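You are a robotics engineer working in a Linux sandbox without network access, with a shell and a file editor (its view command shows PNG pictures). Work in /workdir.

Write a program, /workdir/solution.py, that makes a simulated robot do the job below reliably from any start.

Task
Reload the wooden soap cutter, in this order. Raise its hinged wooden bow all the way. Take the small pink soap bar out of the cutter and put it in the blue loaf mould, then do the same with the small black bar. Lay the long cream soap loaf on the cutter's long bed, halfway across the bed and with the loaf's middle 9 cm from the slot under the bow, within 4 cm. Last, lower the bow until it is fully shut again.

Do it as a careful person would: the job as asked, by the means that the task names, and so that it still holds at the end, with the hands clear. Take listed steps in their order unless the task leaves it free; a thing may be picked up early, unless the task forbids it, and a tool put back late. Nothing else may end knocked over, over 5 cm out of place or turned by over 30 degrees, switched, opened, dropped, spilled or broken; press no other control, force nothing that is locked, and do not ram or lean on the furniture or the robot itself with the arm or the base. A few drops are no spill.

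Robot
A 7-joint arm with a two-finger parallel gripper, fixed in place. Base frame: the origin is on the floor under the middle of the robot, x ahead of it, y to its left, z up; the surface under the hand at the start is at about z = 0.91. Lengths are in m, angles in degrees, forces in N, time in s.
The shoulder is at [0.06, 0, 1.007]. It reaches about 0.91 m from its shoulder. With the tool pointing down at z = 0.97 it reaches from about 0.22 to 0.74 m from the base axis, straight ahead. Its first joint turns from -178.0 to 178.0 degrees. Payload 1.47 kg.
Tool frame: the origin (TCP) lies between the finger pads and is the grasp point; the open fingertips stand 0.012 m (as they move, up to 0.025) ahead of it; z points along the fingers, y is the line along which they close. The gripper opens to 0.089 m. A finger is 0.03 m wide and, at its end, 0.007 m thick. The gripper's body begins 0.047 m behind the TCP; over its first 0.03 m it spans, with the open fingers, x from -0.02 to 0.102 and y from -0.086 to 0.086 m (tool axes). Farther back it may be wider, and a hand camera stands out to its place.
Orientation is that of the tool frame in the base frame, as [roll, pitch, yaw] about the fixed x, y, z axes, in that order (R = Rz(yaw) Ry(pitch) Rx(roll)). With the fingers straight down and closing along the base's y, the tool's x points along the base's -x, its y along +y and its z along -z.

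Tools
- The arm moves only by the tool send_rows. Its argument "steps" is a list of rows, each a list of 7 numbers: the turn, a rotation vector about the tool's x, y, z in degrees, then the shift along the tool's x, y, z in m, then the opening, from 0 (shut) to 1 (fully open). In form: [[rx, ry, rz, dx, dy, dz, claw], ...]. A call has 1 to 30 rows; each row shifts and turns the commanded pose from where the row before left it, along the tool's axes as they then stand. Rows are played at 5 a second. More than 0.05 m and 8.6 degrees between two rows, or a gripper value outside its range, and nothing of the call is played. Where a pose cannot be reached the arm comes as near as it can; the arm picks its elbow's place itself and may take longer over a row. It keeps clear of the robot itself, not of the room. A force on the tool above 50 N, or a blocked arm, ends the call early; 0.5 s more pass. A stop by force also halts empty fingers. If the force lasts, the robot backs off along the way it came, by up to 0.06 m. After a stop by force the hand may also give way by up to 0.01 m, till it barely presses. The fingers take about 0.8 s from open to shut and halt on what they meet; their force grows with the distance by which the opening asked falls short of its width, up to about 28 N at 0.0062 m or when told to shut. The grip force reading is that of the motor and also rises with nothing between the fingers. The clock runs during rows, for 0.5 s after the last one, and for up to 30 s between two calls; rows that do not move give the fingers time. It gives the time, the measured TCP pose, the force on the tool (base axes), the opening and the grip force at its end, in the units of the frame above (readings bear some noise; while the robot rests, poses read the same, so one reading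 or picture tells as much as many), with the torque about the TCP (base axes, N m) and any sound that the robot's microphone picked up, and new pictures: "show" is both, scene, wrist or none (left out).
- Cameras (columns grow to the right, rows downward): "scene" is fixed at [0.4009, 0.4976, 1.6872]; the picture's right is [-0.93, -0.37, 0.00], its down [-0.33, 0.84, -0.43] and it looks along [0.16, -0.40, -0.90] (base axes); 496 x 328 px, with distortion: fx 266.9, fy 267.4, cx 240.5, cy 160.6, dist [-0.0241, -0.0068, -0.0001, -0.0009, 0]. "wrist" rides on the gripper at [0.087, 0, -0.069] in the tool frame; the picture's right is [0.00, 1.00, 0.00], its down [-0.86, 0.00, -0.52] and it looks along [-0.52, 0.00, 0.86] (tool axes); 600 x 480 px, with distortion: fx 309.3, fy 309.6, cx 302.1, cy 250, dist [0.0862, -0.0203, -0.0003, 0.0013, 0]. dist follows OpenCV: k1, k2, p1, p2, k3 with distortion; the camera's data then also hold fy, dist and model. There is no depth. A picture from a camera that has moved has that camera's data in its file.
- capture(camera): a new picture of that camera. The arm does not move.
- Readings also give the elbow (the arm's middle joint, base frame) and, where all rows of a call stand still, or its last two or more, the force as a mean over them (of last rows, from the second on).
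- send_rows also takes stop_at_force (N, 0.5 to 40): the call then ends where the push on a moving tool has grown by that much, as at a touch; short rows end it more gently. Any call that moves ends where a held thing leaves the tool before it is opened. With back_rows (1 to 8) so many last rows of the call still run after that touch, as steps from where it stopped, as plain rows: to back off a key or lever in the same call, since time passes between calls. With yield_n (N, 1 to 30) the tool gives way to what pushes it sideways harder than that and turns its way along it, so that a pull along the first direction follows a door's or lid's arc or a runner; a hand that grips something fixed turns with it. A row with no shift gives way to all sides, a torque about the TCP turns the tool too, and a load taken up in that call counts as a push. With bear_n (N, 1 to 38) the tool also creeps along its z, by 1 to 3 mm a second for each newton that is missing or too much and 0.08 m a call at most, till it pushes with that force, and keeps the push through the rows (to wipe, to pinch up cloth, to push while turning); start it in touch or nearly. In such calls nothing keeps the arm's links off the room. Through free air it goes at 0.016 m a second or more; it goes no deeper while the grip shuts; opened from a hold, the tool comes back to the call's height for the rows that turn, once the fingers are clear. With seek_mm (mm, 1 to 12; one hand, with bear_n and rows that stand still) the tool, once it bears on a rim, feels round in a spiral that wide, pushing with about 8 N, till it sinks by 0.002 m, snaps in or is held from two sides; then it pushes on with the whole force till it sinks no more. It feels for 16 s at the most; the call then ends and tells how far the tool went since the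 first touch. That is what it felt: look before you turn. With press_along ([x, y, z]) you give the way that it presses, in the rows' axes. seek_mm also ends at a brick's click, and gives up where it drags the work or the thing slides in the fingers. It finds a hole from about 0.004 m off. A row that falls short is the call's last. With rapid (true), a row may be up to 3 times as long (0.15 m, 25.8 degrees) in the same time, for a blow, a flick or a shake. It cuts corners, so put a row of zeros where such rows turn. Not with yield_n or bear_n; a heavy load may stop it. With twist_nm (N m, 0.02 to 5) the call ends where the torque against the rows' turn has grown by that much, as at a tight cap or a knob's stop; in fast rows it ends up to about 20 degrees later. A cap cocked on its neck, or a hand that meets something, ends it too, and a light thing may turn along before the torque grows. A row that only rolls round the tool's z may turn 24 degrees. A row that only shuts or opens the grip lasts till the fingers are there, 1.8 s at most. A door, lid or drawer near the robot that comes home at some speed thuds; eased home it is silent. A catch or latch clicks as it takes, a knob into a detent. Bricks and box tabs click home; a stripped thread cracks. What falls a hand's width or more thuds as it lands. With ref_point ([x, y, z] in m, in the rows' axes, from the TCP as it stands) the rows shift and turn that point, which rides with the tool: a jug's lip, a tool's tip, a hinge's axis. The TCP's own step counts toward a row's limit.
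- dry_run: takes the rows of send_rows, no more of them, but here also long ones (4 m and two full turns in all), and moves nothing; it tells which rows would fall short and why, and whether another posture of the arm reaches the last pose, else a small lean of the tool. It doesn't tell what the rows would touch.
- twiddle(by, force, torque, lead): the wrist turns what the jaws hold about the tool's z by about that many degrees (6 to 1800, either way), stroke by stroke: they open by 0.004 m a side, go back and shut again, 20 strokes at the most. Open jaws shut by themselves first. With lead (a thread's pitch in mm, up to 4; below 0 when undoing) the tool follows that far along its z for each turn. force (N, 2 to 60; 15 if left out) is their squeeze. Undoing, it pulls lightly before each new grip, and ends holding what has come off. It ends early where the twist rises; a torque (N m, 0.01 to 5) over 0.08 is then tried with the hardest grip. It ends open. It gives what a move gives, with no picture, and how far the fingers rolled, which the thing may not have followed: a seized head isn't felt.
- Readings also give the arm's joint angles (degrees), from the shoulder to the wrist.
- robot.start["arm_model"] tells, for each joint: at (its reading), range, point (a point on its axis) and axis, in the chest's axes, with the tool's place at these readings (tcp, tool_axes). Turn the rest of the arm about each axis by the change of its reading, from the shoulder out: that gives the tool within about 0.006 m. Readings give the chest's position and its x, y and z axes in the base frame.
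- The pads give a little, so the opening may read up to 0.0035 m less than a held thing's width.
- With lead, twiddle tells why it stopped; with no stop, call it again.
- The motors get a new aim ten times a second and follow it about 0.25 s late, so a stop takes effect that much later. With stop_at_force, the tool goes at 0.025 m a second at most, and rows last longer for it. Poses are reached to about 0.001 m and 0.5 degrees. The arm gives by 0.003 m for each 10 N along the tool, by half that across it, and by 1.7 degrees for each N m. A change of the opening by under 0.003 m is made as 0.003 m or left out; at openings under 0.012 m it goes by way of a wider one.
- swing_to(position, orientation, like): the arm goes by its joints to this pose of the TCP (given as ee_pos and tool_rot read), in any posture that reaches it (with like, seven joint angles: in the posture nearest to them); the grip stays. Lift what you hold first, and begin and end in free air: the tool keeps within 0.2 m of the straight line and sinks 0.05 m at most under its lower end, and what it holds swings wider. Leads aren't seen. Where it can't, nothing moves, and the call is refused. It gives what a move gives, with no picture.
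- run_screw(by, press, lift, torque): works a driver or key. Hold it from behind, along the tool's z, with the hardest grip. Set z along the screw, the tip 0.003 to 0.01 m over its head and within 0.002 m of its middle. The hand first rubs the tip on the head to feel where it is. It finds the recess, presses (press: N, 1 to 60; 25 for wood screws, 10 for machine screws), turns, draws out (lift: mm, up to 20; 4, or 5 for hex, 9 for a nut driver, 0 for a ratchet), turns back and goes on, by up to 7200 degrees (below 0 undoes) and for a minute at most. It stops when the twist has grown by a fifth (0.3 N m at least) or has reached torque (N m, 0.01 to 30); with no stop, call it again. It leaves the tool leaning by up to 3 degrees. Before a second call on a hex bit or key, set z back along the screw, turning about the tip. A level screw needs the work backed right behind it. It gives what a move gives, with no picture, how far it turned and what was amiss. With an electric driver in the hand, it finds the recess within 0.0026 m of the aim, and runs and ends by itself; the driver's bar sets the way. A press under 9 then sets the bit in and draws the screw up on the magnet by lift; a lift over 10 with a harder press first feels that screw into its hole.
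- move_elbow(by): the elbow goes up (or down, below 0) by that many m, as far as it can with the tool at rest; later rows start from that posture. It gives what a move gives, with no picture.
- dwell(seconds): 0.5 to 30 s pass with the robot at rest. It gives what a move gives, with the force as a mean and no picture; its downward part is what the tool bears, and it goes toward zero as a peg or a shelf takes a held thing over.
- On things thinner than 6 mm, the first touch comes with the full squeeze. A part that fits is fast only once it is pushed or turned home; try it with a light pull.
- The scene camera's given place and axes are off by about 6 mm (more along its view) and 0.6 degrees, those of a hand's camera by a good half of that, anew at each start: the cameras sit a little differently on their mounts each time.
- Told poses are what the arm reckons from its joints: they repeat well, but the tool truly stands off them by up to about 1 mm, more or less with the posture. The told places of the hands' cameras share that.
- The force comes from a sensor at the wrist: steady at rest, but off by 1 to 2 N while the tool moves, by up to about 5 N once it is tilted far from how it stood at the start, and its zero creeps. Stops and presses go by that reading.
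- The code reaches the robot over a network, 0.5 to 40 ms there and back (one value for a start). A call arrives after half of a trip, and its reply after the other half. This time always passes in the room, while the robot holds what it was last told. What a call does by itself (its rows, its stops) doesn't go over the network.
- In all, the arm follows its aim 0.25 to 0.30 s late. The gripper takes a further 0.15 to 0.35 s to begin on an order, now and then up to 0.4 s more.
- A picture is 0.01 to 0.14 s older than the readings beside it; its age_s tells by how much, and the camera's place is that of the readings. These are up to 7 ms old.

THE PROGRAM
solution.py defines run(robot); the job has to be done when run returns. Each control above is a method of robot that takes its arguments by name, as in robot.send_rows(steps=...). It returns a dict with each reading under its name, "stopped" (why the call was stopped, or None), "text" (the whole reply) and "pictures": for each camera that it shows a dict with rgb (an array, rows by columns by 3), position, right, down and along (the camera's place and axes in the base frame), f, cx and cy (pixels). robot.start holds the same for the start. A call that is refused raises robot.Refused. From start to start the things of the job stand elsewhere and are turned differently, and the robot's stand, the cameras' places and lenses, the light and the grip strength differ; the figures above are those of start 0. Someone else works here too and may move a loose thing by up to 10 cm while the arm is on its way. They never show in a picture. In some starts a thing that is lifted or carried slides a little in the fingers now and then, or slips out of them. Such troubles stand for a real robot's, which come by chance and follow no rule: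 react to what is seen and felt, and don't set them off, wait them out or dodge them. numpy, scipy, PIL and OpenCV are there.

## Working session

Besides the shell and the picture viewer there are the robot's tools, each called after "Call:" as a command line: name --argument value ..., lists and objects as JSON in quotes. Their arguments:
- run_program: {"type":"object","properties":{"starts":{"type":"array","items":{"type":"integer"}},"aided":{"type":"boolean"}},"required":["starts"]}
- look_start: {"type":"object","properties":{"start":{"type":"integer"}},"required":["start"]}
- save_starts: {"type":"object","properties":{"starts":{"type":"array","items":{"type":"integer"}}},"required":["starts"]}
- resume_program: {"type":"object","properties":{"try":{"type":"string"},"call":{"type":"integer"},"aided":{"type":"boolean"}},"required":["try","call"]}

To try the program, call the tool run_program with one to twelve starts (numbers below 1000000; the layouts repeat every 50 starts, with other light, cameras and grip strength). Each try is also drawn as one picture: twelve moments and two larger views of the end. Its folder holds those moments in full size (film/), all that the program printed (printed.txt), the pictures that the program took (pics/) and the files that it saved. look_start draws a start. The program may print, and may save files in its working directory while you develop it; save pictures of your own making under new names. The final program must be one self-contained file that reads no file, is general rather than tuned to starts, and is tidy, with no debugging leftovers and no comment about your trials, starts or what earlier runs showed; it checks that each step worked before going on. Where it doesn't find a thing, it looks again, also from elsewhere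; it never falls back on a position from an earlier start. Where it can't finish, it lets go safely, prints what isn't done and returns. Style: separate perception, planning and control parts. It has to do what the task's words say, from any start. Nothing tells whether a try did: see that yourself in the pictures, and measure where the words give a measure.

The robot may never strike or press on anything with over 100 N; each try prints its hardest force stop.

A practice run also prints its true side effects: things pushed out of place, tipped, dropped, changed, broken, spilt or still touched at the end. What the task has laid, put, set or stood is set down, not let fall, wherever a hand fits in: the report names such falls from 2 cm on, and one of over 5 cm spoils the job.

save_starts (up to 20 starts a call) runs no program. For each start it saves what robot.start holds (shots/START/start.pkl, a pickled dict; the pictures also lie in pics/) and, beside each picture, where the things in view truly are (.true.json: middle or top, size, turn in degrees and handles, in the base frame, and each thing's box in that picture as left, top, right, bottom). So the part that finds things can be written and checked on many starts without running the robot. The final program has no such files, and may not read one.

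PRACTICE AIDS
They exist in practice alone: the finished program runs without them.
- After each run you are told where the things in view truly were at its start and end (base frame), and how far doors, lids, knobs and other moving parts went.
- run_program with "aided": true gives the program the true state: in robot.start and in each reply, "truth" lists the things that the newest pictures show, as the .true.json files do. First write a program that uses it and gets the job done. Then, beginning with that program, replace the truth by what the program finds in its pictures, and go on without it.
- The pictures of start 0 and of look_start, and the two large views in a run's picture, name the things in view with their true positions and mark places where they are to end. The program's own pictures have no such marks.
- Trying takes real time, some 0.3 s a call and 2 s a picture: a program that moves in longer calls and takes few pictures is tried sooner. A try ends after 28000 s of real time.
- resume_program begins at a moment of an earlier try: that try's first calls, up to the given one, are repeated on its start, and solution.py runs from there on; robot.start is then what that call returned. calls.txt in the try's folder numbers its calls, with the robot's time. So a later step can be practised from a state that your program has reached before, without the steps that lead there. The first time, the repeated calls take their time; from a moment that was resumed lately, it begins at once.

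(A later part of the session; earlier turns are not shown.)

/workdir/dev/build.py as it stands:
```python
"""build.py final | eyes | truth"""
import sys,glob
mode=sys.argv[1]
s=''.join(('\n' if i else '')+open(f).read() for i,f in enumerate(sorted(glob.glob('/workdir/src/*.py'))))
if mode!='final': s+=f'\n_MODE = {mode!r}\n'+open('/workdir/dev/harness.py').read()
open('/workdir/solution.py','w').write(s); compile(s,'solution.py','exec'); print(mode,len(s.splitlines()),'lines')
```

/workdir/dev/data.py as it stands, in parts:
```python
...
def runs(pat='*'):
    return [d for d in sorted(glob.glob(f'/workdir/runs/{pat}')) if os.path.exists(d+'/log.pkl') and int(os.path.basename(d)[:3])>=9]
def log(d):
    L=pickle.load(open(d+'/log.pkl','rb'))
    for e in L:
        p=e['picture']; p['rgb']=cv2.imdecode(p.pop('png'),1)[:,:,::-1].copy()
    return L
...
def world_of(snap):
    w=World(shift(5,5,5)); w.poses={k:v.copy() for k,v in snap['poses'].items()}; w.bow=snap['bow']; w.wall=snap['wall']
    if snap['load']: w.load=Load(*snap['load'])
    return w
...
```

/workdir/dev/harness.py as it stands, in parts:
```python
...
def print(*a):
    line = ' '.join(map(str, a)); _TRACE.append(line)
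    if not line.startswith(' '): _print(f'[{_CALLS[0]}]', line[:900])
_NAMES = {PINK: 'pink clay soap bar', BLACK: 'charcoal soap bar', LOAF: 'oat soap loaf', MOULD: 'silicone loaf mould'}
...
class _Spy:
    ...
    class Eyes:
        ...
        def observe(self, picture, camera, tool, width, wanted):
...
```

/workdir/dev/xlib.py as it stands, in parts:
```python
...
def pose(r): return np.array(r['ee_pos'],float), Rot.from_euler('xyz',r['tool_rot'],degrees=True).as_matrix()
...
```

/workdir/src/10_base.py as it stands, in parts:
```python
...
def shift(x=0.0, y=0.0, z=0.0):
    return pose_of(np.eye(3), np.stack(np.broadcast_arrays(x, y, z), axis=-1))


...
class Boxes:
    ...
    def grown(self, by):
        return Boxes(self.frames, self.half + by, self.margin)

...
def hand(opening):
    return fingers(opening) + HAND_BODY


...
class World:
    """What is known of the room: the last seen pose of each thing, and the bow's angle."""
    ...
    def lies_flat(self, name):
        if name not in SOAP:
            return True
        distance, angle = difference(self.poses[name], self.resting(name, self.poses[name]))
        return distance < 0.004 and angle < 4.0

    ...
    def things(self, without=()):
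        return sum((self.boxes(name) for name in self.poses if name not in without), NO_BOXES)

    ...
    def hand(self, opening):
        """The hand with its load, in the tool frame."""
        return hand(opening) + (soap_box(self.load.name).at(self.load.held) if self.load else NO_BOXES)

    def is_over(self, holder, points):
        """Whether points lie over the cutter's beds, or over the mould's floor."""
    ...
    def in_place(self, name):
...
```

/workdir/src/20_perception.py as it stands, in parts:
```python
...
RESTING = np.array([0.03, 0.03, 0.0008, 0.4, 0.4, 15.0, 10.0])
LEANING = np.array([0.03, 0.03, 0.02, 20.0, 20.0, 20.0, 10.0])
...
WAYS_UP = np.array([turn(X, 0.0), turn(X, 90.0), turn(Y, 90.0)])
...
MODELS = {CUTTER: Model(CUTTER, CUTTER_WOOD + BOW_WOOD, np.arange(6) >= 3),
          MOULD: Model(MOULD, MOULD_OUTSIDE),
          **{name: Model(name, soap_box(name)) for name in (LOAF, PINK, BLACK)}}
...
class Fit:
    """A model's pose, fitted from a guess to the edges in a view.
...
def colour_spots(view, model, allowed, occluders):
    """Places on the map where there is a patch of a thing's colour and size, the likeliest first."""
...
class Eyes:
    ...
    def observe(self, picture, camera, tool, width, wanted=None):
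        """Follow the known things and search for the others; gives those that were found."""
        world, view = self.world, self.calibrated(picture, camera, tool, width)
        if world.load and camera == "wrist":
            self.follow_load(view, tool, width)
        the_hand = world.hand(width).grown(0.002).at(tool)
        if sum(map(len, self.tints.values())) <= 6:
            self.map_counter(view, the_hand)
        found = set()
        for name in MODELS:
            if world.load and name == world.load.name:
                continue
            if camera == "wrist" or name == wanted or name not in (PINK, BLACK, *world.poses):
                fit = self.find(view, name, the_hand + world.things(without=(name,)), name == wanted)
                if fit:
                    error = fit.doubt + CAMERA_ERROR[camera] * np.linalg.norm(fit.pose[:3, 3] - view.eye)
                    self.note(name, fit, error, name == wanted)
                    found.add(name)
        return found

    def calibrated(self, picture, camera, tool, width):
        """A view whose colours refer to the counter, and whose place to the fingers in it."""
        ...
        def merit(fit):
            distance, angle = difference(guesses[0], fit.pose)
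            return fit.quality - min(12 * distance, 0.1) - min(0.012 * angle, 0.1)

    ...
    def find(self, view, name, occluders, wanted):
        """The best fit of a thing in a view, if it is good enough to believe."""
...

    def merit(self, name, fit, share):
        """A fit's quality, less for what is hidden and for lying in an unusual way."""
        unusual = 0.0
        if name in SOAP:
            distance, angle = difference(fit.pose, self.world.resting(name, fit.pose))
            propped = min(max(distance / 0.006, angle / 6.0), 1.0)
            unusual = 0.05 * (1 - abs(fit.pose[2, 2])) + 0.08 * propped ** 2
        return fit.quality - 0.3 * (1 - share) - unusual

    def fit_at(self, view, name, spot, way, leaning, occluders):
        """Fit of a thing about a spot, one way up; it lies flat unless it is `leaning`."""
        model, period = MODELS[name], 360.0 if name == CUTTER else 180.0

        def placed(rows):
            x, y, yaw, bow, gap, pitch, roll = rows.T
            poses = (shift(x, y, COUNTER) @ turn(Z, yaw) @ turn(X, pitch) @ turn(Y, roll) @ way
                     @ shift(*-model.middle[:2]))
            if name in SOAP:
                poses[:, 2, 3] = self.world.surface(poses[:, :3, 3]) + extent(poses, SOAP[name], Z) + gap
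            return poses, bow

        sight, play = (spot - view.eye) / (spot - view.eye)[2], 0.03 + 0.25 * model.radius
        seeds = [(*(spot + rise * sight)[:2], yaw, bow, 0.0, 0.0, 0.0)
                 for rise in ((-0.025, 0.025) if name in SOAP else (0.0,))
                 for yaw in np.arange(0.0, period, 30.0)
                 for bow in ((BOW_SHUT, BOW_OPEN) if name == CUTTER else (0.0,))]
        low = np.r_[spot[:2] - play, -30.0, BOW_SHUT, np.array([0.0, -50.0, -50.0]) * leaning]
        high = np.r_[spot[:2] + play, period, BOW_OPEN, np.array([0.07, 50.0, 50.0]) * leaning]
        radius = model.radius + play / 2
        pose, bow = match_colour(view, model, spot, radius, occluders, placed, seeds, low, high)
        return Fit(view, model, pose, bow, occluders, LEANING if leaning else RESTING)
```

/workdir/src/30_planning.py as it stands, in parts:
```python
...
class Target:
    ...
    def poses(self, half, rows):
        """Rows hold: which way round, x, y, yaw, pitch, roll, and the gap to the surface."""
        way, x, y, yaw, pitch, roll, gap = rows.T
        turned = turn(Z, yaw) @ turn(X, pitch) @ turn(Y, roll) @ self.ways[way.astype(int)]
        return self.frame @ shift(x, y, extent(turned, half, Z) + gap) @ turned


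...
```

```bash
cd /workdir/dev; python3 rim.py; cat data.py
```

```text
020_start126 112
  track q 0.84 share 0.28 doubt 2.0 merit 0.63 err [ -3.969  -7.491 -65.   ] up 2
  true  q 0.96 share 0.96 doubt 2.8 merit 0.86 err [-0.32  -0.012 -3.913] up 2
  spots [[ 0.004 -0.007]
 [-0.241  0.148]
 [-0.011  0.263]]
   False q 0.73 share 0.63 doubt 1.6 merit 0.62 err [ -5.483 -35.311 -70.   ] up 2
   False q 0.74 share 0.60 doubt 1.6 merit 0.57 err [ -4.51  -35.827 -72.998] up 1
   False q 0.67 share 0.65 doubt 1.6 merit 0.52 err [-18.476 -43.425 -86.496] up 0
   True q 0.96 share 0.96 doubt 2.8 merit 0.87 err [-0.341 -0.205 -4.598] up 2
   True q 0.93 share 0.88 doubt 3.7 merit 0.76 err [ -1.367  -5.282 -17.028] up 1
   True q 0.86 share 1.00 doubt 4.8 merit 0.75 err [ 2.443 -2.777 -0.27 ] up 1
020_start126 114
  track q 0.81 share 0.62 doubt 1.3 merit 0.70 err [ -1.095  11.884 -65.213] up 2
  true  q 0.96 share 1.00 doubt 7.6 merit 0.88 err [-0.286  1.549 -2.889] up 2
  spots [[-0.201  0.093]
 [-0.001  0.003]
 [ 0.089 -0.157]]
   False q 0.81 share 0.62 doubt 1.3 merit 0.70 err [ -1.091  11.865 -65.   ] up 2
   False q 0.91 share 0.50 doubt 1.3 merit 0.71 err [ -2.612  10.289 -68.   ] up 1
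   False q 0.53 share 0.88 doubt 1.3 merit 0.39 err [  8.862   8.589 -81.502] up 0
   True q 0.95 share 1.00 doubt 8.2 merit 0.87 err [-0.821 -1.28  -2.609] up 2
   True q 0.94 share 0.98 doubt 2.9 merit 0.81 err [ -1.375   3.99  -16.224] up 1
   True q 0.83 share 0.91 doubt 4.1 merit 0.69 err [ -4.454  -0.736 -30.299] up 1
020_start126 180
  track q 0.90 share 0.47 doubt 1.3 merit 0.74 err [ -0.334   6.559 -65.419] up 2
  true  q 0.96 share 1.00 doubt 7.0 merit 0.88 err [ 0.303  0.993 -3.382] up 2
  spots [[-0.186  0.083]
 [-0.001 -0.007]
 [-0.111  0.183]]
   False q 0.90 share 0.47 doubt 1.3 merit 0.74 err [ -0.338   6.51  -65.   ] up 2
   False q 0.91 share 0.48 doubt 1.3 merit 0.70 err [ -1.699   4.488 -68.   ] up 1
   False q 0.45 share 0.73 doubt 2.5 merit 0.26 err [  4.177   0.591 -81.501] up 0
   True q 0.96 share 1.00 doubt 7.4 merit 0.88 err [-1.176 -0.655 -4.085] up 2
   True q 0.94 share 0.96 doubt 2.8 merit 0.80 err [ -0.813   0.437 -18.162] up 1
   True q 0.84 share 0.92 doubt 4.4 merit 0.71 err [ -3.731  -4.991 -26.998] up 1
020_start110 83
  track q 0.47 share 1.00 doubt 2.1 merit 0.47 err [ -1.683  -0.027 -57.994] up 2
  true  q 0.77 share 1.00 doubt 5.0 merit 0.69 err [-3.461 -1.418  3.292] up 2
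  spots [[ 0.007  0.   ]
 [-0.033 -0.17 ]]
   False q 0.67 share 1.00 doubt 1.5 merit 0.67 err [ -3.142  -4.514 -58.001] up 2
   False q 0.79 share 0.60 doubt 1.4 merit 0.62 err [ 12.031 -10.177 -60.999] up 1
   False q 0.60 share 0.46 doubt 1.9 merit 0.39 err [ 18.337 -13.13  -74.498] up 0
   True q 0.91 share 1.00 doubt 2.9 merit 0.83 err [-1.155 -2.308  1.111] up 2
   True q 0.85 share 0.96 doubt 4.4 merit 0.72 err [  6.885   1.018 -15.493] up 1
   True q 0.66 share 0.80 doubt 4.3 merit 0.48 err [ 10.225   8.02  -16.867] up 1
import pickle,glob,re,os,sys
import numpy as np, cv2
SRC=''.join(open(f).read() for f in sorted(glob.glob('/workdir/src/[123]*.py')))
exec(compile(SRC,'SRC','exec'))
np.set_printoptions(precision=3,suppress=True,linewidth=220)
_h=open('/workdir/dev/harness.py').read()
exec(_h[_h.index('_NAMES ='):_h.index('class _Spy')])
def runs(pat='*'):
    return [d for d in sorted(glob.glob(f'/workdir/runs/{pat}')) if os.path.exists(d+'/log.pkl') and int(os.path.basename(d)[:3])>=9]
def log(d):
    L=pickle.load(open(d+'/log.pkl','rb'))
    for e in L:
        p=e['picture']; p['rgb']=cv2.imdecode(p.pop('png'),1)[:,:,::-1].copy()
    return L
def cam_of(p): return pose_of(np.array([p['right'],p['down'],p['along']],float).T,p['position'])
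def world_of(snap):
    w=World(shift(5,5,5)); w.poses={k:v.copy() for k,v in snap['poses'].items()}; w.bow=snap['bow']; w.wall=snap['wall']
    if snap['load']: w.load=Load(*snap['load'])
    return w
__all__=[k for k in dir() if not k.startswith('__')]
```

```bash
cd /workdir/dev; cat > lean.py <<'EOF'
from data import *
import time
# for each soap observation in a wrist view at inspections: tracked fit vs. leaning search
for d in [r for pat in sys.argv[1:] for r in runs(pat)]:
    L=log(d); w=World(shift(5,5,5)); E=Eyes(w)
    for k in L[:6]: E.observe(k['picture'],k['camera'],k['tool'],k['width'],k['wanted'])
    for e in L[6:]:
        if e['camera']!='wrist' or e['who']!='inspect': continue
        v=E.calibrated(e['picture'],e['camera'],e['tool'],e['width']); w=E.world=world_of(e['after'])
        for name in (PINK,BLACK):
            if name not in e['found'] or name not in w.poses: continue
            if not(e['wanted']==name or e['wanted']==MOULD and w.in_place(name)): continue
            occ=w.hand(e['width']).grown(0.002).at(e['tool'])+w.things(without=(name,))
            tz=e['all_truth'][_NAMES[name]]['centre']
            f=Fit(v,MODELS[name],w.poses[name],0,occ,RESTING)
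            m=E.merit(name,f,f.share); out=f"{d[-11:]} {e['call']} want {e['wanted']} {name} inplace {w.in_place(name)} q {f.quality:.2f} sh {f.share:.2f} m {m:.2f} err {1000*np.linalg.norm(f.pose[:3,3]-tz):.0f}"
            if m<0.82:
                spots=colour_spots(v,MODELS[name],E.counter,occ)[:3]
                fits=[E.fit_at(v,name,s,way,True,occ) for s in spots for way in WAYS_UP]
                if fits:
                    g=max(fits,key=lambda g:E.merit(name,g,g.share))
                    out+=f" | lean q {g.quality:.2f} sh {g.share:.2f} m {E.merit(name,g,g.share):.2f} doubt {1000*g.doubt:.0f} err {1000*np.linalg.norm(g.pose[:3,3]-tz):.0f}"
            print(out,flush=True)
EOF
(python3 lean.py '019*' '020*' > /tmp/l1.txt &  python3 lean.py '015*' '014*' > /tmp/l2.txt; wait); wc -l /tmp/l?.txt; grep -h lean /tmp/l1.txt /tmp/l2.txt
```

```text
  216 /tmp/l1.txt
  243 /tmp/l2.txt
  459 total
019_start36 142 want mould pink bar inplace True q 0.78 sh 1.00 m 0.78 err 1 | lean q 0.82 sh 1.00 m 0.74 doubt 6 err 12
019_start38 62 want mould pink bar inplace True q 0.71 sh 1.00 m 0.71 err 2 | lean q 0.91 sh 1.00 m 0.83 doubt 7 err 21
019_start38 64 want mould pink bar inplace True q 0.71 sh 1.00 m 0.71 err 2 | lean q 0.92 sh 1.00 m 0.84 doubt 5 err 21
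019_start38 84 want mould pink bar inplace True q 0.72 sh 1.00 m 0.72 err 2 | lean q 0.91 sh 1.00 m 0.83 doubt 8 err 17
019_start38 84 want mould black bar inplace True q 0.78 sh 1.00 m 0.78 err 1 | lean q 0.88 sh 1.00 m 0.80 doubt 4 err 16
019_start38 149 want mould pink bar inplace True q 0.73 sh 1.00 m 0.73 err 2 | lean q 0.88 sh 1.00 m 0.80 doubt 5 err 20
019_start38 149 want mould black bar inplace True q 0.81 sh 0.97 m 0.80 err 1 | lean q 0.85 sh 0.95 m 0.76 doubt 7 err 11
019_start38 151 want mould pink bar inplace True q 0.73 sh 1.00 m 0.73 err 2 | lean q 0.89 sh 1.00 m 0.77 doubt 5 err 5
019_start38 151 want mould black bar inplace True q 0.77 sh 0.95 m 0.75 err 1 | lean q 0.86 sh 0.83 m 0.73 doubt 9 err 14
019_start55 63 want mould pink bar inplace True q 0.74 sh 1.00 m 0.74 err 1 | lean q 0.87 sh 1.00 m 0.79 doubt 9 err 8
019_start55 66 want mould pink bar inplace True q 0.77 sh 1.00 m 0.77 err 1 | lean q 0.88 sh 1.00 m 0.80 doubt 9 err 9
019_start55 85 want mould pink bar inplace True q 0.74 sh 1.00 m 0.74 err 1 | lean q 0.90 sh 1.00 m 0.82 doubt 8 err 5
019_start55 85 want mould black bar inplace True q 0.76 sh 1.00 m 0.76 err 1 | lean q 0.85 sh 0.87 m 0.71 doubt 6 err 22
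019_start55 146 want mould pink bar inplace True q 0.76 sh 1.00 m 0.76 err 1 | lean q 0.87 sh 1.00 m 0.79 doubt 8 err 13
019_start71 65 want mould pink bar inplace True q 0.79 sh 1.00 m 0.79 err 1 | lean q 0.78 sh 1.00 m 0.65 doubt 7 err 13
019_start71 67 want mould pink bar inplace True q 0.81 sh 1.00 m 0.81 err 1 | lean q 0.86 sh 1.00 m 0.78 doubt 7 err 10
019_start71 85 want mould pink bar inplace True q 0.81 sh 1.00 m 0.81 err 1 | lean q 0.83 sh 1.00 m 0.75 doubt 5 err 8
019_start71 141 want mould pink bar inplace True q 0.79 sh 1.00 m 0.79 err 1 | lean q 0.84 sh 1.00 m 0.77 doubt 6 err 6
019_start71 143 want mould pink bar inplace True q 0.81 sh 1.00 m 0.81 err 1 | lean q 0.78 sh 1.00 m 0.67 doubt 5 err 15
019_start75 66 want mould pink bar inplace True q 0.73 sh 1.00 m 0.73 err 3 | lean q 0.88 sh 1.00 m 0.80 doubt 5 err 8
019_start75 68 want mould pink bar inplace True q 0.69 sh 1.00 m 0.69 err 2 | lean q 0.75 sh 0.68 m 0.56 doubt 10 err 10
019_start75 87 want mould pink bar inplace True q 0.68 sh 1.00 m 0.68 err 2 | lean q 0.82 sh 0.68 m 0.64 doubt 10 err 11
019_start75 87 want mould black bar inplace True q 0.71 sh 1.00 m 0.71 err 1 | lean q 0.83 sh 0.90 m 0.69 doubt 7 err 14
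019_start75 156 want mould pink bar inplace True q 0.68 sh 1.00 m 0.68 err 2 | lean q 0.83 sh 1.00 m 0.74 doubt 5 err 10
019_start75 156 want mould black bar inplace True q 0.71 sh 1.00 m 0.71 err 1 | lean q 0.59 sh 1.00 m 0.48 doubt 7 err 157
019_start75 158 want mould pink bar inplace True q 0.70 sh 0.98 m 0.69 err 2 | lean q 0.81 sh 1.00 m 0.72 doubt 5 err 9
019_start75 158 want mould black bar inplace True q 0.71 sh 1.00 m 0.71 err 1 | lean q 0.56 sh 1.00 m 0.47 doubt 13 err 234
019_start79 78 want mould pink bar inplace True q 0.82 sh 1.00 m 0.82 err 1 | lean q 0.83 sh 1.00 m 0.75 doubt 14 err 16
019_start83 98 want mould pink bar inplace True q 0.87 sh 0.90 m 0.79 err 1 | lean q 0.93 sh 0.90 m 0.82 doubt 6 err 13
019_start83 98 want mould black bar inplace True q 0.77 sh 0.95 m 0.76 err 1 | lean q 0.74 sh 0.66 m 0.54 doubt 6 err 183
019_start83 155 want mould black bar inplace True q 0.77 sh 0.95 m 0.76 err 0 | lean q 0.75 sh 0.64 m 0.55 doubt 6 err 182
019_start83 157 want mould pink bar inplace True q 0.89 sh 0.90 m 0.81 err 1 | lean q 0.91 sh 0.95 m 0.81 doubt 6 err 15
019_start83 157 want mould black bar inplace True q 0.76 sh 0.95 m 0.75 err 0 | lean q 0.76 sh 0.62 m 0.55 doubt 6 err 181
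20_start100 105 want black bar black bar inplace False q 0.84 sh 1.00 m 0.75 err 30 | lean q 0.80 sh 1.00 m 0.71 doubt 5 err 18
20_start103 66 want pink bar pink bar inplace False q 0.94 sh 0.69 m 0.76 err 1 | lean q 0.94 sh 0.69 m 0.76 doubt 2 err 1
20_start103 82 want mould pink bar inplace True q 0.74 sh 1.00 m 0.74 err 2 | lean q 0.89 sh 1.00 m 0.81 doubt 5 err 6
20_start103 84 want mould pink bar inplace True q 0.74 sh 1.00 m 0.74 err 2 | lean q 0.90 sh 1.00 m 0.82 doubt 4 err 5
20_start103 101 want mould pink bar inplace True q 0.74 sh 1.00 m 0.74 err 2 | lean q 0.93 sh 1.00 m 0.85 doubt 5 err 7
20_start103 120 want mould pink bar inplace True q 0.75 sh 1.00 m 0.75 err 2 | lean q 0.90 sh 1.00 m 0.82 doubt 6 err 7
20_start103 120 want mould black bar inplace True q 0.82 sh 1.00 m 0.82 err 2 | lean q 0.79 sh 1.00 m 0.70 doubt 6 err 16
20_start103 245 want mould pink bar inplace True q 0.74 sh 1.00 m 0.74 err 2 | lean q 0.83 sh 1.00 m 0.75 doubt 14 err 6
20_start103 245 want mould black bar inplace True q 0.81 sh 1.00 m 0.81 err 2 | lean q 0.78 sh 0.92 m 0.65 doubt 5 err 15
20_start103 247 want mould pink bar inplace True q 0.73 sh 1.00 m 0.73 err 2 | lean q 0.87 sh 1.00 m 0.79 doubt 5 err 6
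20_start103 247 want mould black bar inplace True q 0.82 sh 1.00 m 0.82 err 2 | lean q 0.80 sh 0.92 m 0.69 doubt 8 err 13
20_start105 94 want black bar black bar inplace False q 0.93 sh 0.71 m 0.79 err 1 | lean q 0.93 sh 0.86 m 0.80 doubt 9 err 24
20_start105 113 want mould black bar inplace True q 0.81 sh 0.95 m 0.80 err 0 | lean q 0.78 sh 0.53 m 0.55 doubt 7 err 13
20_start110 64 want mould pink bar inplace True q 0.72 sh 1.00 m 0.72 err 2 | lean q 0.94 sh 1.00 m 0.86 doubt 6 err 7
20_start110 66 want mould pink bar inplace True q 0.71 sh 1.00 m 0.71 err 2 | lean q 0.92 sh 1.00 m 0.84 doubt 6 err 9
20_start110 83 want mould black bar inplace True q 0.67 sh 1.00 m 0.67 err 58 | lean q 0.91 sh 1.00 m 0.83 doubt 3 err 3
20_start113 63 want pink bar pink bar inplace False q 0.87 sh 1.00 m 0.76 err 2 | lean q 0.87 sh 1.00 m 0.76 doubt 4 err 2
20_start113 69 want pink bar pink bar inplace False q 0.89 sh 0.87 m 0.74 err 2 | lean q 0.88 sh 0.87 m 0.73 doubt 4 err 3
20_start113 75 want pink bar pink bar inplace False q 0.88 sh 1.00 m 0.77 err 2 | lean q 0.87 sh 1.00 m 0.76 doubt 4 err 2
20_start113 81 want pink bar pink bar inplace False q 0.87 sh 1.00 m 0.76 err 2 | lean q 0.87 sh 1.00 m 0.76 doubt 4 err 2
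20_start113 87 want pink bar pink bar inplace False q 0.87 sh 1.00 m 0.76 err 2 | lean q 0.82 sh 1.00 m 0.70 doubt 4 err 14
20_start113 93 want pink bar pink bar inplace False q 0.87 sh 1.00 m 0.76 err 1 | lean q 0.88 sh 1.00 m 0.77 doubt 3 err 1
20_start121 79 want mould pink bar inplace True q 0.78 sh 1.00 m 0.78 err 1 | lean q 0.94 sh 0.93 m 0.84 doubt 6 err 13
20_start121 81 want mould pink bar inplace True q 0.78 sh 1.00 m 0.78 err 1 | lean q 0.94 sh 1.00 m 0.86 doubt 5 err 11
20_start121 98 want mould pink bar inplace True q 0.76 sh 1.00 m 0.76 err 2 | lean q 0.90 sh 1.00 m 0.82 doubt 5 err 10
20_start121 100 want black bar black bar inplace False q 0.84 sh 1.00 m 0.79 err 2 | lean q 0.78 sh 1.00 m 0.68 doubt 5 err 15
20_start121 180 want mould pink bar inplace True q 0.79 sh 1.00 m 0.79 err 1 | lean q 0.84 sh 1.00 m 0.76 doubt 6 err 10
20_start121 182 want mould pink bar inplace True q 0.77 sh 1.00 m 0.77 err 2 | lean q 0.85 sh 0.93 m 0.74 doubt 8 err 15
20_start121 182 want mould black bar inplace True q 0.79 sh 1.00 m 0.79 err 1 | lean q 0.85 sh 0.70 m 0.65 doubt 8 err 23
20_start126 77 want pink bar pink bar inplace False q 0.86 sh 0.52 m 0.72 err 5 | lean q 0.91 sh 0.72 m 0.75 doubt 18 err 8
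20_start126 93 want mould pink bar inplace True q 0.81 sh 1.00 m 0.76 err 0 | lean q 0.94 sh 1.00 m 0.86 doubt 5 err 13
20_start126 95 want mould pink bar inplace True q 0.81 sh 1.00 m 0.76 err 1 | lean q 0.93 sh 1.00 m 0.85 doubt 5 err 13
20_start126 112 want mould pink bar inplace True q 0.80 sh 1.00 m 0.75 err 1 | lean q 0.94 sh 1.00 m 0.86 doubt 5 err 17
20_start126 114 want black bar black bar inplace True q 0.81 sh 0.62 m 0.70 err 66 | lean q 0.95 sh 1.00 m 0.87 doubt 8 err 3
20_start126 176 want mould pink bar inplace True q 0.80 sh 1.00 m 0.75 err 1 | lean q 0.82 sh 1.00 m 0.73 doubt 9 err 16
20_start126 178 want mould pink bar inplace True q 0.81 sh 1.00 m 0.76 err 1 | lean q 0.94 sh 1.00 m 0.85 doubt 5 err 16
20_start126 180 want black bar black bar inplace True q 0.90 sh 0.47 m 0.74 err 66 | lean q 0.96 sh 1.00 m 0.88 doubt 7 err 4
20_start126 276 want mould pink bar inplace True q 0.80 sh 1.00 m 0.75 err 1 | lean q 0.92 sh 1.00 m 0.84 doubt 5 err 14
20_start126 278 want mould pink bar inplace True q 0.81 sh 1.00 m 0.76 err 1 | lean q 0.93 sh 1.00 m 0.85 doubt 6 err 16
20_start126 280 want black bar black bar inplace True q 0.81 sh 0.60 m 0.69 err 66 | lean q 0.95 sh 1.00 m 0.87 doubt 7 err 4
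20_start133 110 want black bar black bar inplace False q 0.87 sh 0.91 m 0.79 err 1 | lean q 0.90 sh 0.89 m 0.74 doubt 4 err 2
20_start133 128 want black bar black bar inplace False q 0.89 sh 0.65 m 0.73 err 1 | lean q 0.93 sh 0.66 m 0.74 doubt 6 err 12
20_start133 165 want mould black bar inplace True q 0.81 sh 0.88 m 0.72 err 1 | lean q 0.91 sh 0.83 m 0.73 doubt 8 err 8
20_start133 238 want mould pink bar inplace True q 0.81 sh 0.98 m 0.80 err 1 | lean q 0.91 sh 0.83 m 0.78 doubt 8 err 14
20_start133 238 want mould black bar inplace True q 0.80 sh 1.00 m 0.75 err 0 | lean q 0.75 sh 0.73 m 0.57 doubt 6 err 179
20_start133 240 want mould black bar inplace True q 0.81 sh 0.95 m 0.74 err 0 | lean q 0.79 sh 0.65 m 0.58 doubt 5 err 180
015_start19 64 want mould pink bar inplace True q 0.74 sh 1.00 m 0.74 err 2 | lean q 0.93 sh 1.00 m 0.85 doubt 7 err 14
015_start19 66 want mould pink bar inplace True q 0.73 sh 1.00 m 0.73 err 2 | lean q 0.94 sh 1.00 m 0.86 doubt 4 err 12
015_start19 84 want mould pink bar inplace True q 0.75 sh 1.00 m 0.75 err 3 | lean q 0.93 sh 1.00 m 0.80 doubt 5 err 17
015_start19 141 want mould pink bar inplace True q 0.78 sh 1.00 m 0.78 err 2 | lean q 0.95 sh 1.00 m 0.87 doubt 5 err 8
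015_start19 143 want mould pink bar inplace True q 0.75 sh 1.00 m 0.75 err 2 | lean q 0.93 sh 1.00 m 0.81 doubt 5 err 15
015_start20 62 want mould pink bar inplace True q 0.78 sh 1.00 m 0.78 err 2 | lean q 0.93 sh 1.00 m 0.85 doubt 4 err 10
015_start20 64 want mould pink bar inplace True q 0.77 sh 1.00 m 0.77 err 2 | lean q 0.87 sh 1.00 m 0.79 doubt 5 err 10
015_start20 151 want mould pink bar inplace True q 0.82 sh 1.00 m 0.82 err 2 | lean q 0.90 sh 0.97 m 0.82 doubt 6 err 7
015_start23 63 want mould pink bar inplace True q 0.77 sh 1.00 m 0.77 err 0 | lean q 0.84 sh 1.00 m 0.76 doubt 5 err 14
015_start23 65 want mould pink bar inplace True q 0.78 sh 1.00 m 0.78 err 0 | lean q 0.94 sh 1.00 m 0.85 doubt 7 err 10
015_start23 83 want mould pink bar inplace True q 0.77 sh 1.00 m 0.77 err 0 | lean q 0.90 sh 1.00 m 0.82 doubt 7 err 9
015_start23 140 want mould pink bar inplace True q 0.79 sh 1.00 m 0.79 err 1 | lean q 0.91 sh 0.86 m 0.78 doubt 6 err 8
015_start23 142 want mould pink bar inplace True q 0.80 sh 1.00 m 0.80 err 1 | lean q 0.91 sh 1.00 m 0.83 doubt 7 err 9
015_start25 64 want mould pink bar inplace True q 0.78 sh 0.91 m 0.76 err 2 | lean q 0.95 sh 1.00 m 0.86 doubt 7 err 6
015_start25 66 want mould pink bar inplace True q 0.78 sh 0.89 m 0.74 err 2 | lean q 0.95 sh 1.00 m 0.87 doubt 5 err 6
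015_start25 85 want mould pink bar inplace True q 0.77 sh 0.86 m 0.73 err 2 | lean q 0.92 sh 0.77 m 0.77 doubt 5 err 9
015_start25 85 want mould black bar inplace True q 0.72 sh 1.00 m 0.72 err 2 | lean q 0.57 sh 1.00 m 0.48 doubt 13 err 221
015_start25 143 want mould pink bar inplace True q 0.78 sh 0.89 m 0.74 err 2 | lean q 0.87 sh 0.83 m 0.74 doubt 9 err 10
015_start25 143 want mould black bar inplace True q 0.73 sh 1.00 m 0.73 err 2 | lean q 0.55 sh 1.00 m 0.46 doubt 16 err 228
015_start25 145 want mould pink bar inplace True q 0.78 sh 0.89 m 0.74 err 2 | lean q 0.93 sh 1.00 m 0.84 doubt 6 err 7
015_start25 145 want mould black bar inplace True q 0.73 sh 1.00 m 0.73 err 1 | lean q 0.54 sh 1.00 m 0.45 doubt 17 err 226
015_start30 97 want mould pink bar inplace True q 0.81 sh 1.00 m 0.81 err 2 | lean q 0.89 sh 1.00 m 0.81 doubt 7 err 14
015_start31 63 want mould pink bar inplace True q 0.81 sh 1.00 m 0.81 err 0 | lean q 0.94 sh 1.00 m 0.86 doubt 7 err 14
015_start31 65 want mould pink bar inplace True q 0.78 sh 1.00 m 0.78 err 0 | lean q 0.94 sh 1.00 m 0.86 doubt 6 err 15
015_start31 84 want mould pink bar inplace True q 0.74 sh 1.00 m 0.74 err 1 | lean q 0.95 sh 1.00 m 0.87 doubt 7 err 14
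015_start31 141 want mould pink bar inplace True q 0.76 sh 1.00 m 0.76 err 2 | lean q 0.93 sh 1.00 m 0.85 doubt 4 err 15
015_start32 66 want mould pink bar inplace True q 0.79 sh 1.00 m 0.79 err 2 | lean q 0.93 sh 1.00 m 0.85 doubt 6 err 16
015_start32 68 want mould pink bar inplace True q 0.80 sh 1.00 m 0.80 err 2 | lean q 0.92 sh 1.00 m 0.81 doubt 6 err 6
015_start32 86 want mould pink bar inplace True q 0.80 sh 1.00 m 0.79 err 3 | lean q 0.90 sh 1.00 m 0.82 doubt 7 err 19
015_start32 145 want mould pink bar inplace True q 0.75 sh 1.00 m 0.75 err 1 | lean q 0.93 sh 1.00 m 0.85 doubt 7 err 16
015_start32 147 want mould pink bar inplace True q 0.78 sh 1.00 m 0.78 err 1 | lean q 0.92 sh 1.00 m 0.84 doubt 11 err 15
015_start34 65 want mould pink bar inplace True q 0.73 sh 1.00 m 0.73 err 1 | lean q 0.93 sh 1.00 m 0.80 doubt 5 err 15
015_start34 67 want mould pink bar inplace True q 0.71 sh 1.00 m 0.71 err 1 | lean q 0.95 sh 1.00 m 0.87 doubt 5 err 6
015_start34 86 want mould pink bar inplace True q 0.75 sh 1.00 m 0.75 err 1 | lean q 0.92 sh 1.00 m 0.80 doubt 5 err 16
015_start34 143 want mould pink bar inplace True q 0.80 sh 1.00 m 0.80 err 0 | lean q 0.92 sh 1.00 m 0.80 doubt 5 err 11
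015_start34 145 want mould pink bar inplace True q 0.80 sh 1.00 m 0.80 err 0 | lean q 0.92 sh 1.00 m 0.80 doubt 5 err 15
/014_start0 64 want mould pink bar inplace True q 0.82 sh 1.00 m 0.82 err 0 | lean q 0.95 sh 1.00 m 0.87 doubt 7 err 11
/014_start0 66 want mould pink bar inplace True q 0.78 sh 1.00 m 0.78 err 1 | lean q 0.95 sh 1.00 m 0.87 doubt 6 err 10
/014_start0 85 want mould pink bar inplace True q 0.81 sh 1.00 m 0.81 err 0 | lean q 0.94 sh 1.00 m 0.86 doubt 3 err 12
/014_start0 142 want mould pink bar inplace True q 0.81 sh 1.00 m 0.81 err 1 | lean q 0.94 sh 1.00 m 0.86 doubt 7 err 12
/014_start0 144 want mould pink bar inplace True q 0.79 sh 1.00 m 0.79 err 1 | lean q 0.92 sh 1.00 m 0.84 doubt 6 err 13
014_start10 86 want mould pink bar inplace True q 0.79 sh 1.00 m 0.79 err 1 | lean q 0.92 sh 1.00 m 0.87 doubt 5 err 3
014_start14 66 want mould pink bar inplace True q 0.77 sh 1.00 m 0.77 err 2 | lean q 0.95 sh 1.00 m 0.87 doubt 4 err 9
014_start14 68 want mould pink bar inplace True q 0.78 sh 1.00 m 0.78 err 2 | lean q 0.93 sh 1.00 m 0.80 doubt 5 err 15
014_start14 86 want mould pink bar inplace True q 0.80 sh 1.00 m 0.80 err 2 | lean q 0.92 sh 1.00 m 0.79 doubt 6 err 17
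014_start14 146 want mould pink bar inplace True q 0.78 sh 1.00 m 0.78 err 2 | lean q 0.95 sh 1.00 m 0.87 doubt 6 err 7
014_start15 65 want mould pink bar inplace True q 0.80 sh 1.00 m 0.80 err 1 | lean q 0.95 sh 1.00 m 0.87 doubt 4 err 8
014_start15 158 want mould pink bar inplace True q 0.82 sh 1.00 m 0.82 err 1 | lean q 0.93 sh 1.00 m 0.86 doubt 4 err 6
014_start15 158 want mould black bar inplace True q 0.81 sh 1.00 m 0.81 err 1 | lean q 0.77 sh 0.94 m 0.64 doubt 8 err 18
014_start16 65 want mould pink bar inplace True q 0.74 sh 1.00 m 0.74 err 0 | lean q 0.94 sh 1.00 m 0.86 doubt 6 err 12
014_start16 67 want mould pink bar inplace True q 0.76 sh 1.00 m 0.76 err 1 | lean q 0.94 sh 1.00 m 0.86 doubt 6 err 12
014_start16 85 want mould pink bar inplace True q 0.73 sh 1.00 m 0.73 err 1 | lean q 0.91 sh 1.00 m 0.83 doubt 4 err 10
014_start16 85 want mould black bar inplace True q 0.77 sh 1.00 m 0.77 err 1 | lean q 0.76 sh 0.91 m 0.65 doubt 6 err 37
014_start16 143 want mould pink bar inplace True q 0.75 sh 1.00 m 0.75 err 1 | lean q 0.90 sh 1.00 m 0.82 doubt 7 err 14
014_start16 143 want mould black bar inplace True q 0.77 sh 1.00 m 0.77 err 1 | lean q 0.70 sh 0.92 m 0.58 doubt 8 err 31
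014_start16 146 want mould pink bar inplace True q 0.75 sh 1.00 m 0.75 err 0 | lean q 0.94 sh 1.00 m 0.86 doubt 5 err 13
014_start16 146 want mould black bar inplace True q 0.76 sh 1.00 m 0.76 err 2 | lean q 0.73 sh 0.90 m 0.61 doubt 9 err 27
/014_start4 138 want mould pink bar inplace True q 0.81 sh 1.00 m 0.81 err 1 | lean q 0.85 sh 1.00 m 0.77 doubt 6 err 13
/014_start4 140 want mould pink bar inplace True q 0.81 sh 1.00 m 0.81 err 1 | lean q 0.92 sh 1.00 m 0.84 doubt 11 err 12
/014_start6 63 want mould pink bar inplace True q 0.77 sh 1.00 m 0.77 err 1 | lean q 0.91 sh 1.00 m 0.83 doubt 8 err 18
/014_start6 65 want mould pink bar inplace True q 0.77 sh 1.00 m 0.77 err 0 | lean q 0.91 sh 1.00 m 0.83 doubt 5 err 18
/014_start6 83 want mould pink bar inplace True q 0.74 sh 1.00 m 0.74 err 1 | lean q 0.92 sh 1.00 m 0.84 doubt 5 err 16
/014_start6 140 want mould pink bar inplace True q 0.73 sh 1.00 m 0.73 err 3 | lean q 0.92 sh 1.00 m 0.84 doubt 4 err 19
/014_start6 142 want mould pink bar inplace True q 0.74 sh 1.00 m 0.74 err 0 | lean q 0.90 sh 1.00 m 0.82 doubt 4 err 16
/014_start7 68 want mould pink bar inplace True q 0.82 sh 1.00 m 0.82 err 2 | lean q 0.95 sh 1.00 m 0.87 doubt 7 err 9
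/014_start7 144 want mould pink bar inplace True q 0.80 sh 0.85 m 0.75 err 2 | lean q 0.89 sh 0.83 m 0.76 doubt 7 err 12
/014_start7 144 want mould black bar inplace True q 0.74 sh 1.00 m 0.74 err 18 | lean q 0.76 sh 0.98 m 0.66 doubt 8 err 31
/014_start7 146 want mould pink bar inplace True q 0.81 sh 1.00 m 0.81 err 2 | lean q 0.91 sh 1.00 m 0.85 doubt 5 err 5
```

```bash
cd /workdir; cp -r src src_v3; python3 - <<'EOF'
p='src/20_perception.py'; s=open(p).read()
old="""                fit = self.find(view, name, the_hand + world.things(without=(name,)), name == wanted)
                if fit:
"""
new="""                occluders = the_hand + world.things(without=(name,))
                fit = self.find(view, name, occluders, name == wanted)
                if fit and name in (PINK, BLACK) and wanted in (name, MOULD):
                    fit = self.perched(view, name, fit, occluders) or fit
                if fit:
"""
assert old in s; s=s.replace(old,new)
old="""    def merit(self, name, fit, share):
"""
new="""    def perched(self, view, name, fit, occluders):
        \"\"\"For a bar that seems to be in the mould: a better fit on the rim or on the other bar, if any.\"\"\"
        middle, to_beat = fit.pose[:3, 3], self.merit(name, fit, fit.share) + 0.05
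        if not self.world.is_over(MOULD, middle) or to_beat > 0.85:
            return None
        spot = middle + 0.05 * (view.eye - middle) / (view.eye - middle)[2]
        rivals = [self.fit_at(view, name, spot, way, True, occluders) for way in WAYS_UP]
        return max((rival for rival in rivals if rival.pose[2, 3] > middle[2] + 0.035
                    and self.merit(name, rival, rival.share) > max(to_beat, 0.78)),
                   key=lambda rival: rival.quality, default=None)

    def merit(self, name, fit, share):
"""
assert old in s; s=s.replace(old,new)
open(p,'w').write(s)
EOF
cd dev; cat > perch.py <<'EOF'
from data import *
import time
for d in [r for pat in sys.argv[1:] for r in runs(pat)]:
    L=log(d); w=World(shift(5,5,5)); E=Eyes(w)
    for k in L[:6]: E.observe(k['picture'],k['camera'],k['tool'],k['width'],k['wanted'])
    for e in L[6:]:
        if e['wanted'] not in (PINK,BLACK,MOULD): continue
        v=E.calibrated(e['picture'],e['camera'],e['tool'],e['width']); w=E.world=world_of(e['after'])
        for name in (PINK,BLACK):
            if name not in e['found'] or name not in w.poses or e['wanted'] not in (name,MOULD): continue
            occ=w.hand(e['width']).grown(0.002).at(e['tool'])+w.things(without=(name,))
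            tz=e['all_truth'][_NAMES[name]]['centre']
            f=Fit(v,MODELS[name],w.poses[name],0,occ,RESTING if w.lies_flat(name) else LEANING)
            m=E.merit(name,f,f.share); middle=f.pose[:3,3]
            if not w.is_over(MOULD,middle) or m>0.8: continue
            t0=time.process_time()
            spot = middle + 0.05 * (v.eye - middle) / (v.eye - middle)[2]
            fits=[g for g in [E.fit_at(v,name,spot,way,True,occ) for way in WAYS_UP] if g.pose[2,3]>middle[2]+0.03]
            out=f"{d[-11:]} {e['call']} {e['who']} {name} m {m:.2f} err {1000*np.linalg.norm(f.pose[:3,3]-tz):.0f} cpu {time.process_time()-t0:.1f}"
            if fits:
                g=max(fits,key=lambda g:E.merit(name,g,g.share))
                out+=f" | lean {E.merit(name,g,g.share):.2f} dz {1000*(g.pose[2,3]-middle[2]):.0f} doubt {1000*g.doubt:.0f} err {1000*np.linalg.norm(g.pose[:3,3]-tz):.0f}"
            print(out,flush=True)
EOF
(python3 perch.py '019*' '020*' '013*' > /tmp/l1.txt &  python3 perch.py '015*' '014*' '012*' > /tmp/l2.txt; wait); wc -l /tmp/l?.txt; grep -h lean /tmp/l1.txt /tmp/l2.txt | awk -F'lean ' '{print $2" :: "$1}' | sort -r | head -30
```

```text
  79 /tmp/l1.txt
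  68 /tmp/l2.txt
 147 total
0.88 dz 63 doubt 4 err 5 :: 20_start126 114 inspect black bar m 0.70 err 66 cpu 0.3 | 
0.88 dz 62 doubt 7 err 4 :: 20_start126 180 inspect black bar m 0.74 err 66 cpu 0.3 | 
0.87 dz 62 doubt 8 err 4 :: 20_start126 280 inspect black bar m 0.69 err 66 cpu 0.3 | 
0.71 dz 36 doubt 6 err 40 :: /014_start7 144 inspect black bar m 0.74 err 18 cpu 0.3 | 
0.66 dz 30 doubt 7 err 28 :: 20_start110 83 inspect black bar m 0.67 err 58 cpu 0.3 | 
0.60 dz 36 doubt 6 err 38 :: 014_start16 85 inspect black bar m 0.77 err 1 cpu 0.3 | 
0.60 dz 32 doubt 5 err 34 :: 019_start75 156 inspect black bar m 0.71 err 1 cpu 0.3 | 
0.35 dz 52 doubt 21 err 55 :: 019_start63 78 set_down pink bar m 0.67 err 0 cpu 0.3 | 
0.26 dz 31 doubt 5 err 35 :: 014_start12 78 set_down pink bar m 0.64 err 0 cpu 0.3 | 
```

```bash
cd /workdir; python3 - <<'EOF'
p='src/20_perception.py'; s=open(p).read()
old="""        seeds = [(*(spot + rise * sight)[:2], yaw, bow, 0.0, 0.0, 0.0)
                 for rise in ((-0.025, 0.025) if name in SOAP else (0.0,))
"""
new="""        levels = [(-0.025, 0.0), (0.025, 0.0)] + leaning * [(0.04, 0.055)] if name in SOAP else [(0.0, 0.0)]
        seeds = [(*(spot + rise * sight)[:2], yaw, bow, gap, 0.0, 0.0) for rise, gap in levels
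"""
assert old in s; s=s.replace(old,new)
s=s.replace("spot = middle + 0.05 * (view.eye","spot = middle + 0.02 * (view.eye")
open(p,'w').write(s)
EOF
cd dev; sed -i 's/middle + 0.05 \*/middle + 0.02 */' perch.py
(python3 perch.py '019*' '020*' '013*' > /tmp/l1.txt &  python3 perch.py '015*' '014*' '012*' > /tmp/l2.txt; wait); wc -l /tmp/l?.txt; grep -h lean /tmp/l1.txt /tmp/l2.txt | awk -F'lean ' '{print $2" :: "$1}' | sort -r | head -12
```

```text
  79 /tmp/l1.txt
  68 /tmp/l2.txt
 147 total
0.88 dz 62 doubt 8 err 3 :: 20_start126 114 inspect black bar m 0.70 err 66 cpu 0.3 | 
0.88 dz 61 doubt 7 err 4 :: 20_start126 180 inspect black bar m 0.74 err 66 cpu 0.3 | 
0.87 dz 62 doubt 4 err 4 :: 20_start126 280 inspect black bar m 0.69 err 66 cpu 0.3 | 
0.82 dz 59 doubt 3 err 3 :: 20_start110 83 inspect black bar m 0.67 err 58 cpu 0.2 | 
0.63 dz 33 doubt 6 err 37 :: 014_start16 85 inspect black bar m 0.77 err 1 cpu 0.3 | 
```

```bash
cd /workdir; awk 'length>110{print FILENAME": "FNR": "length}' src/*.py; python3 dev/build.py drop
```

```text
drop 1738 lines
```

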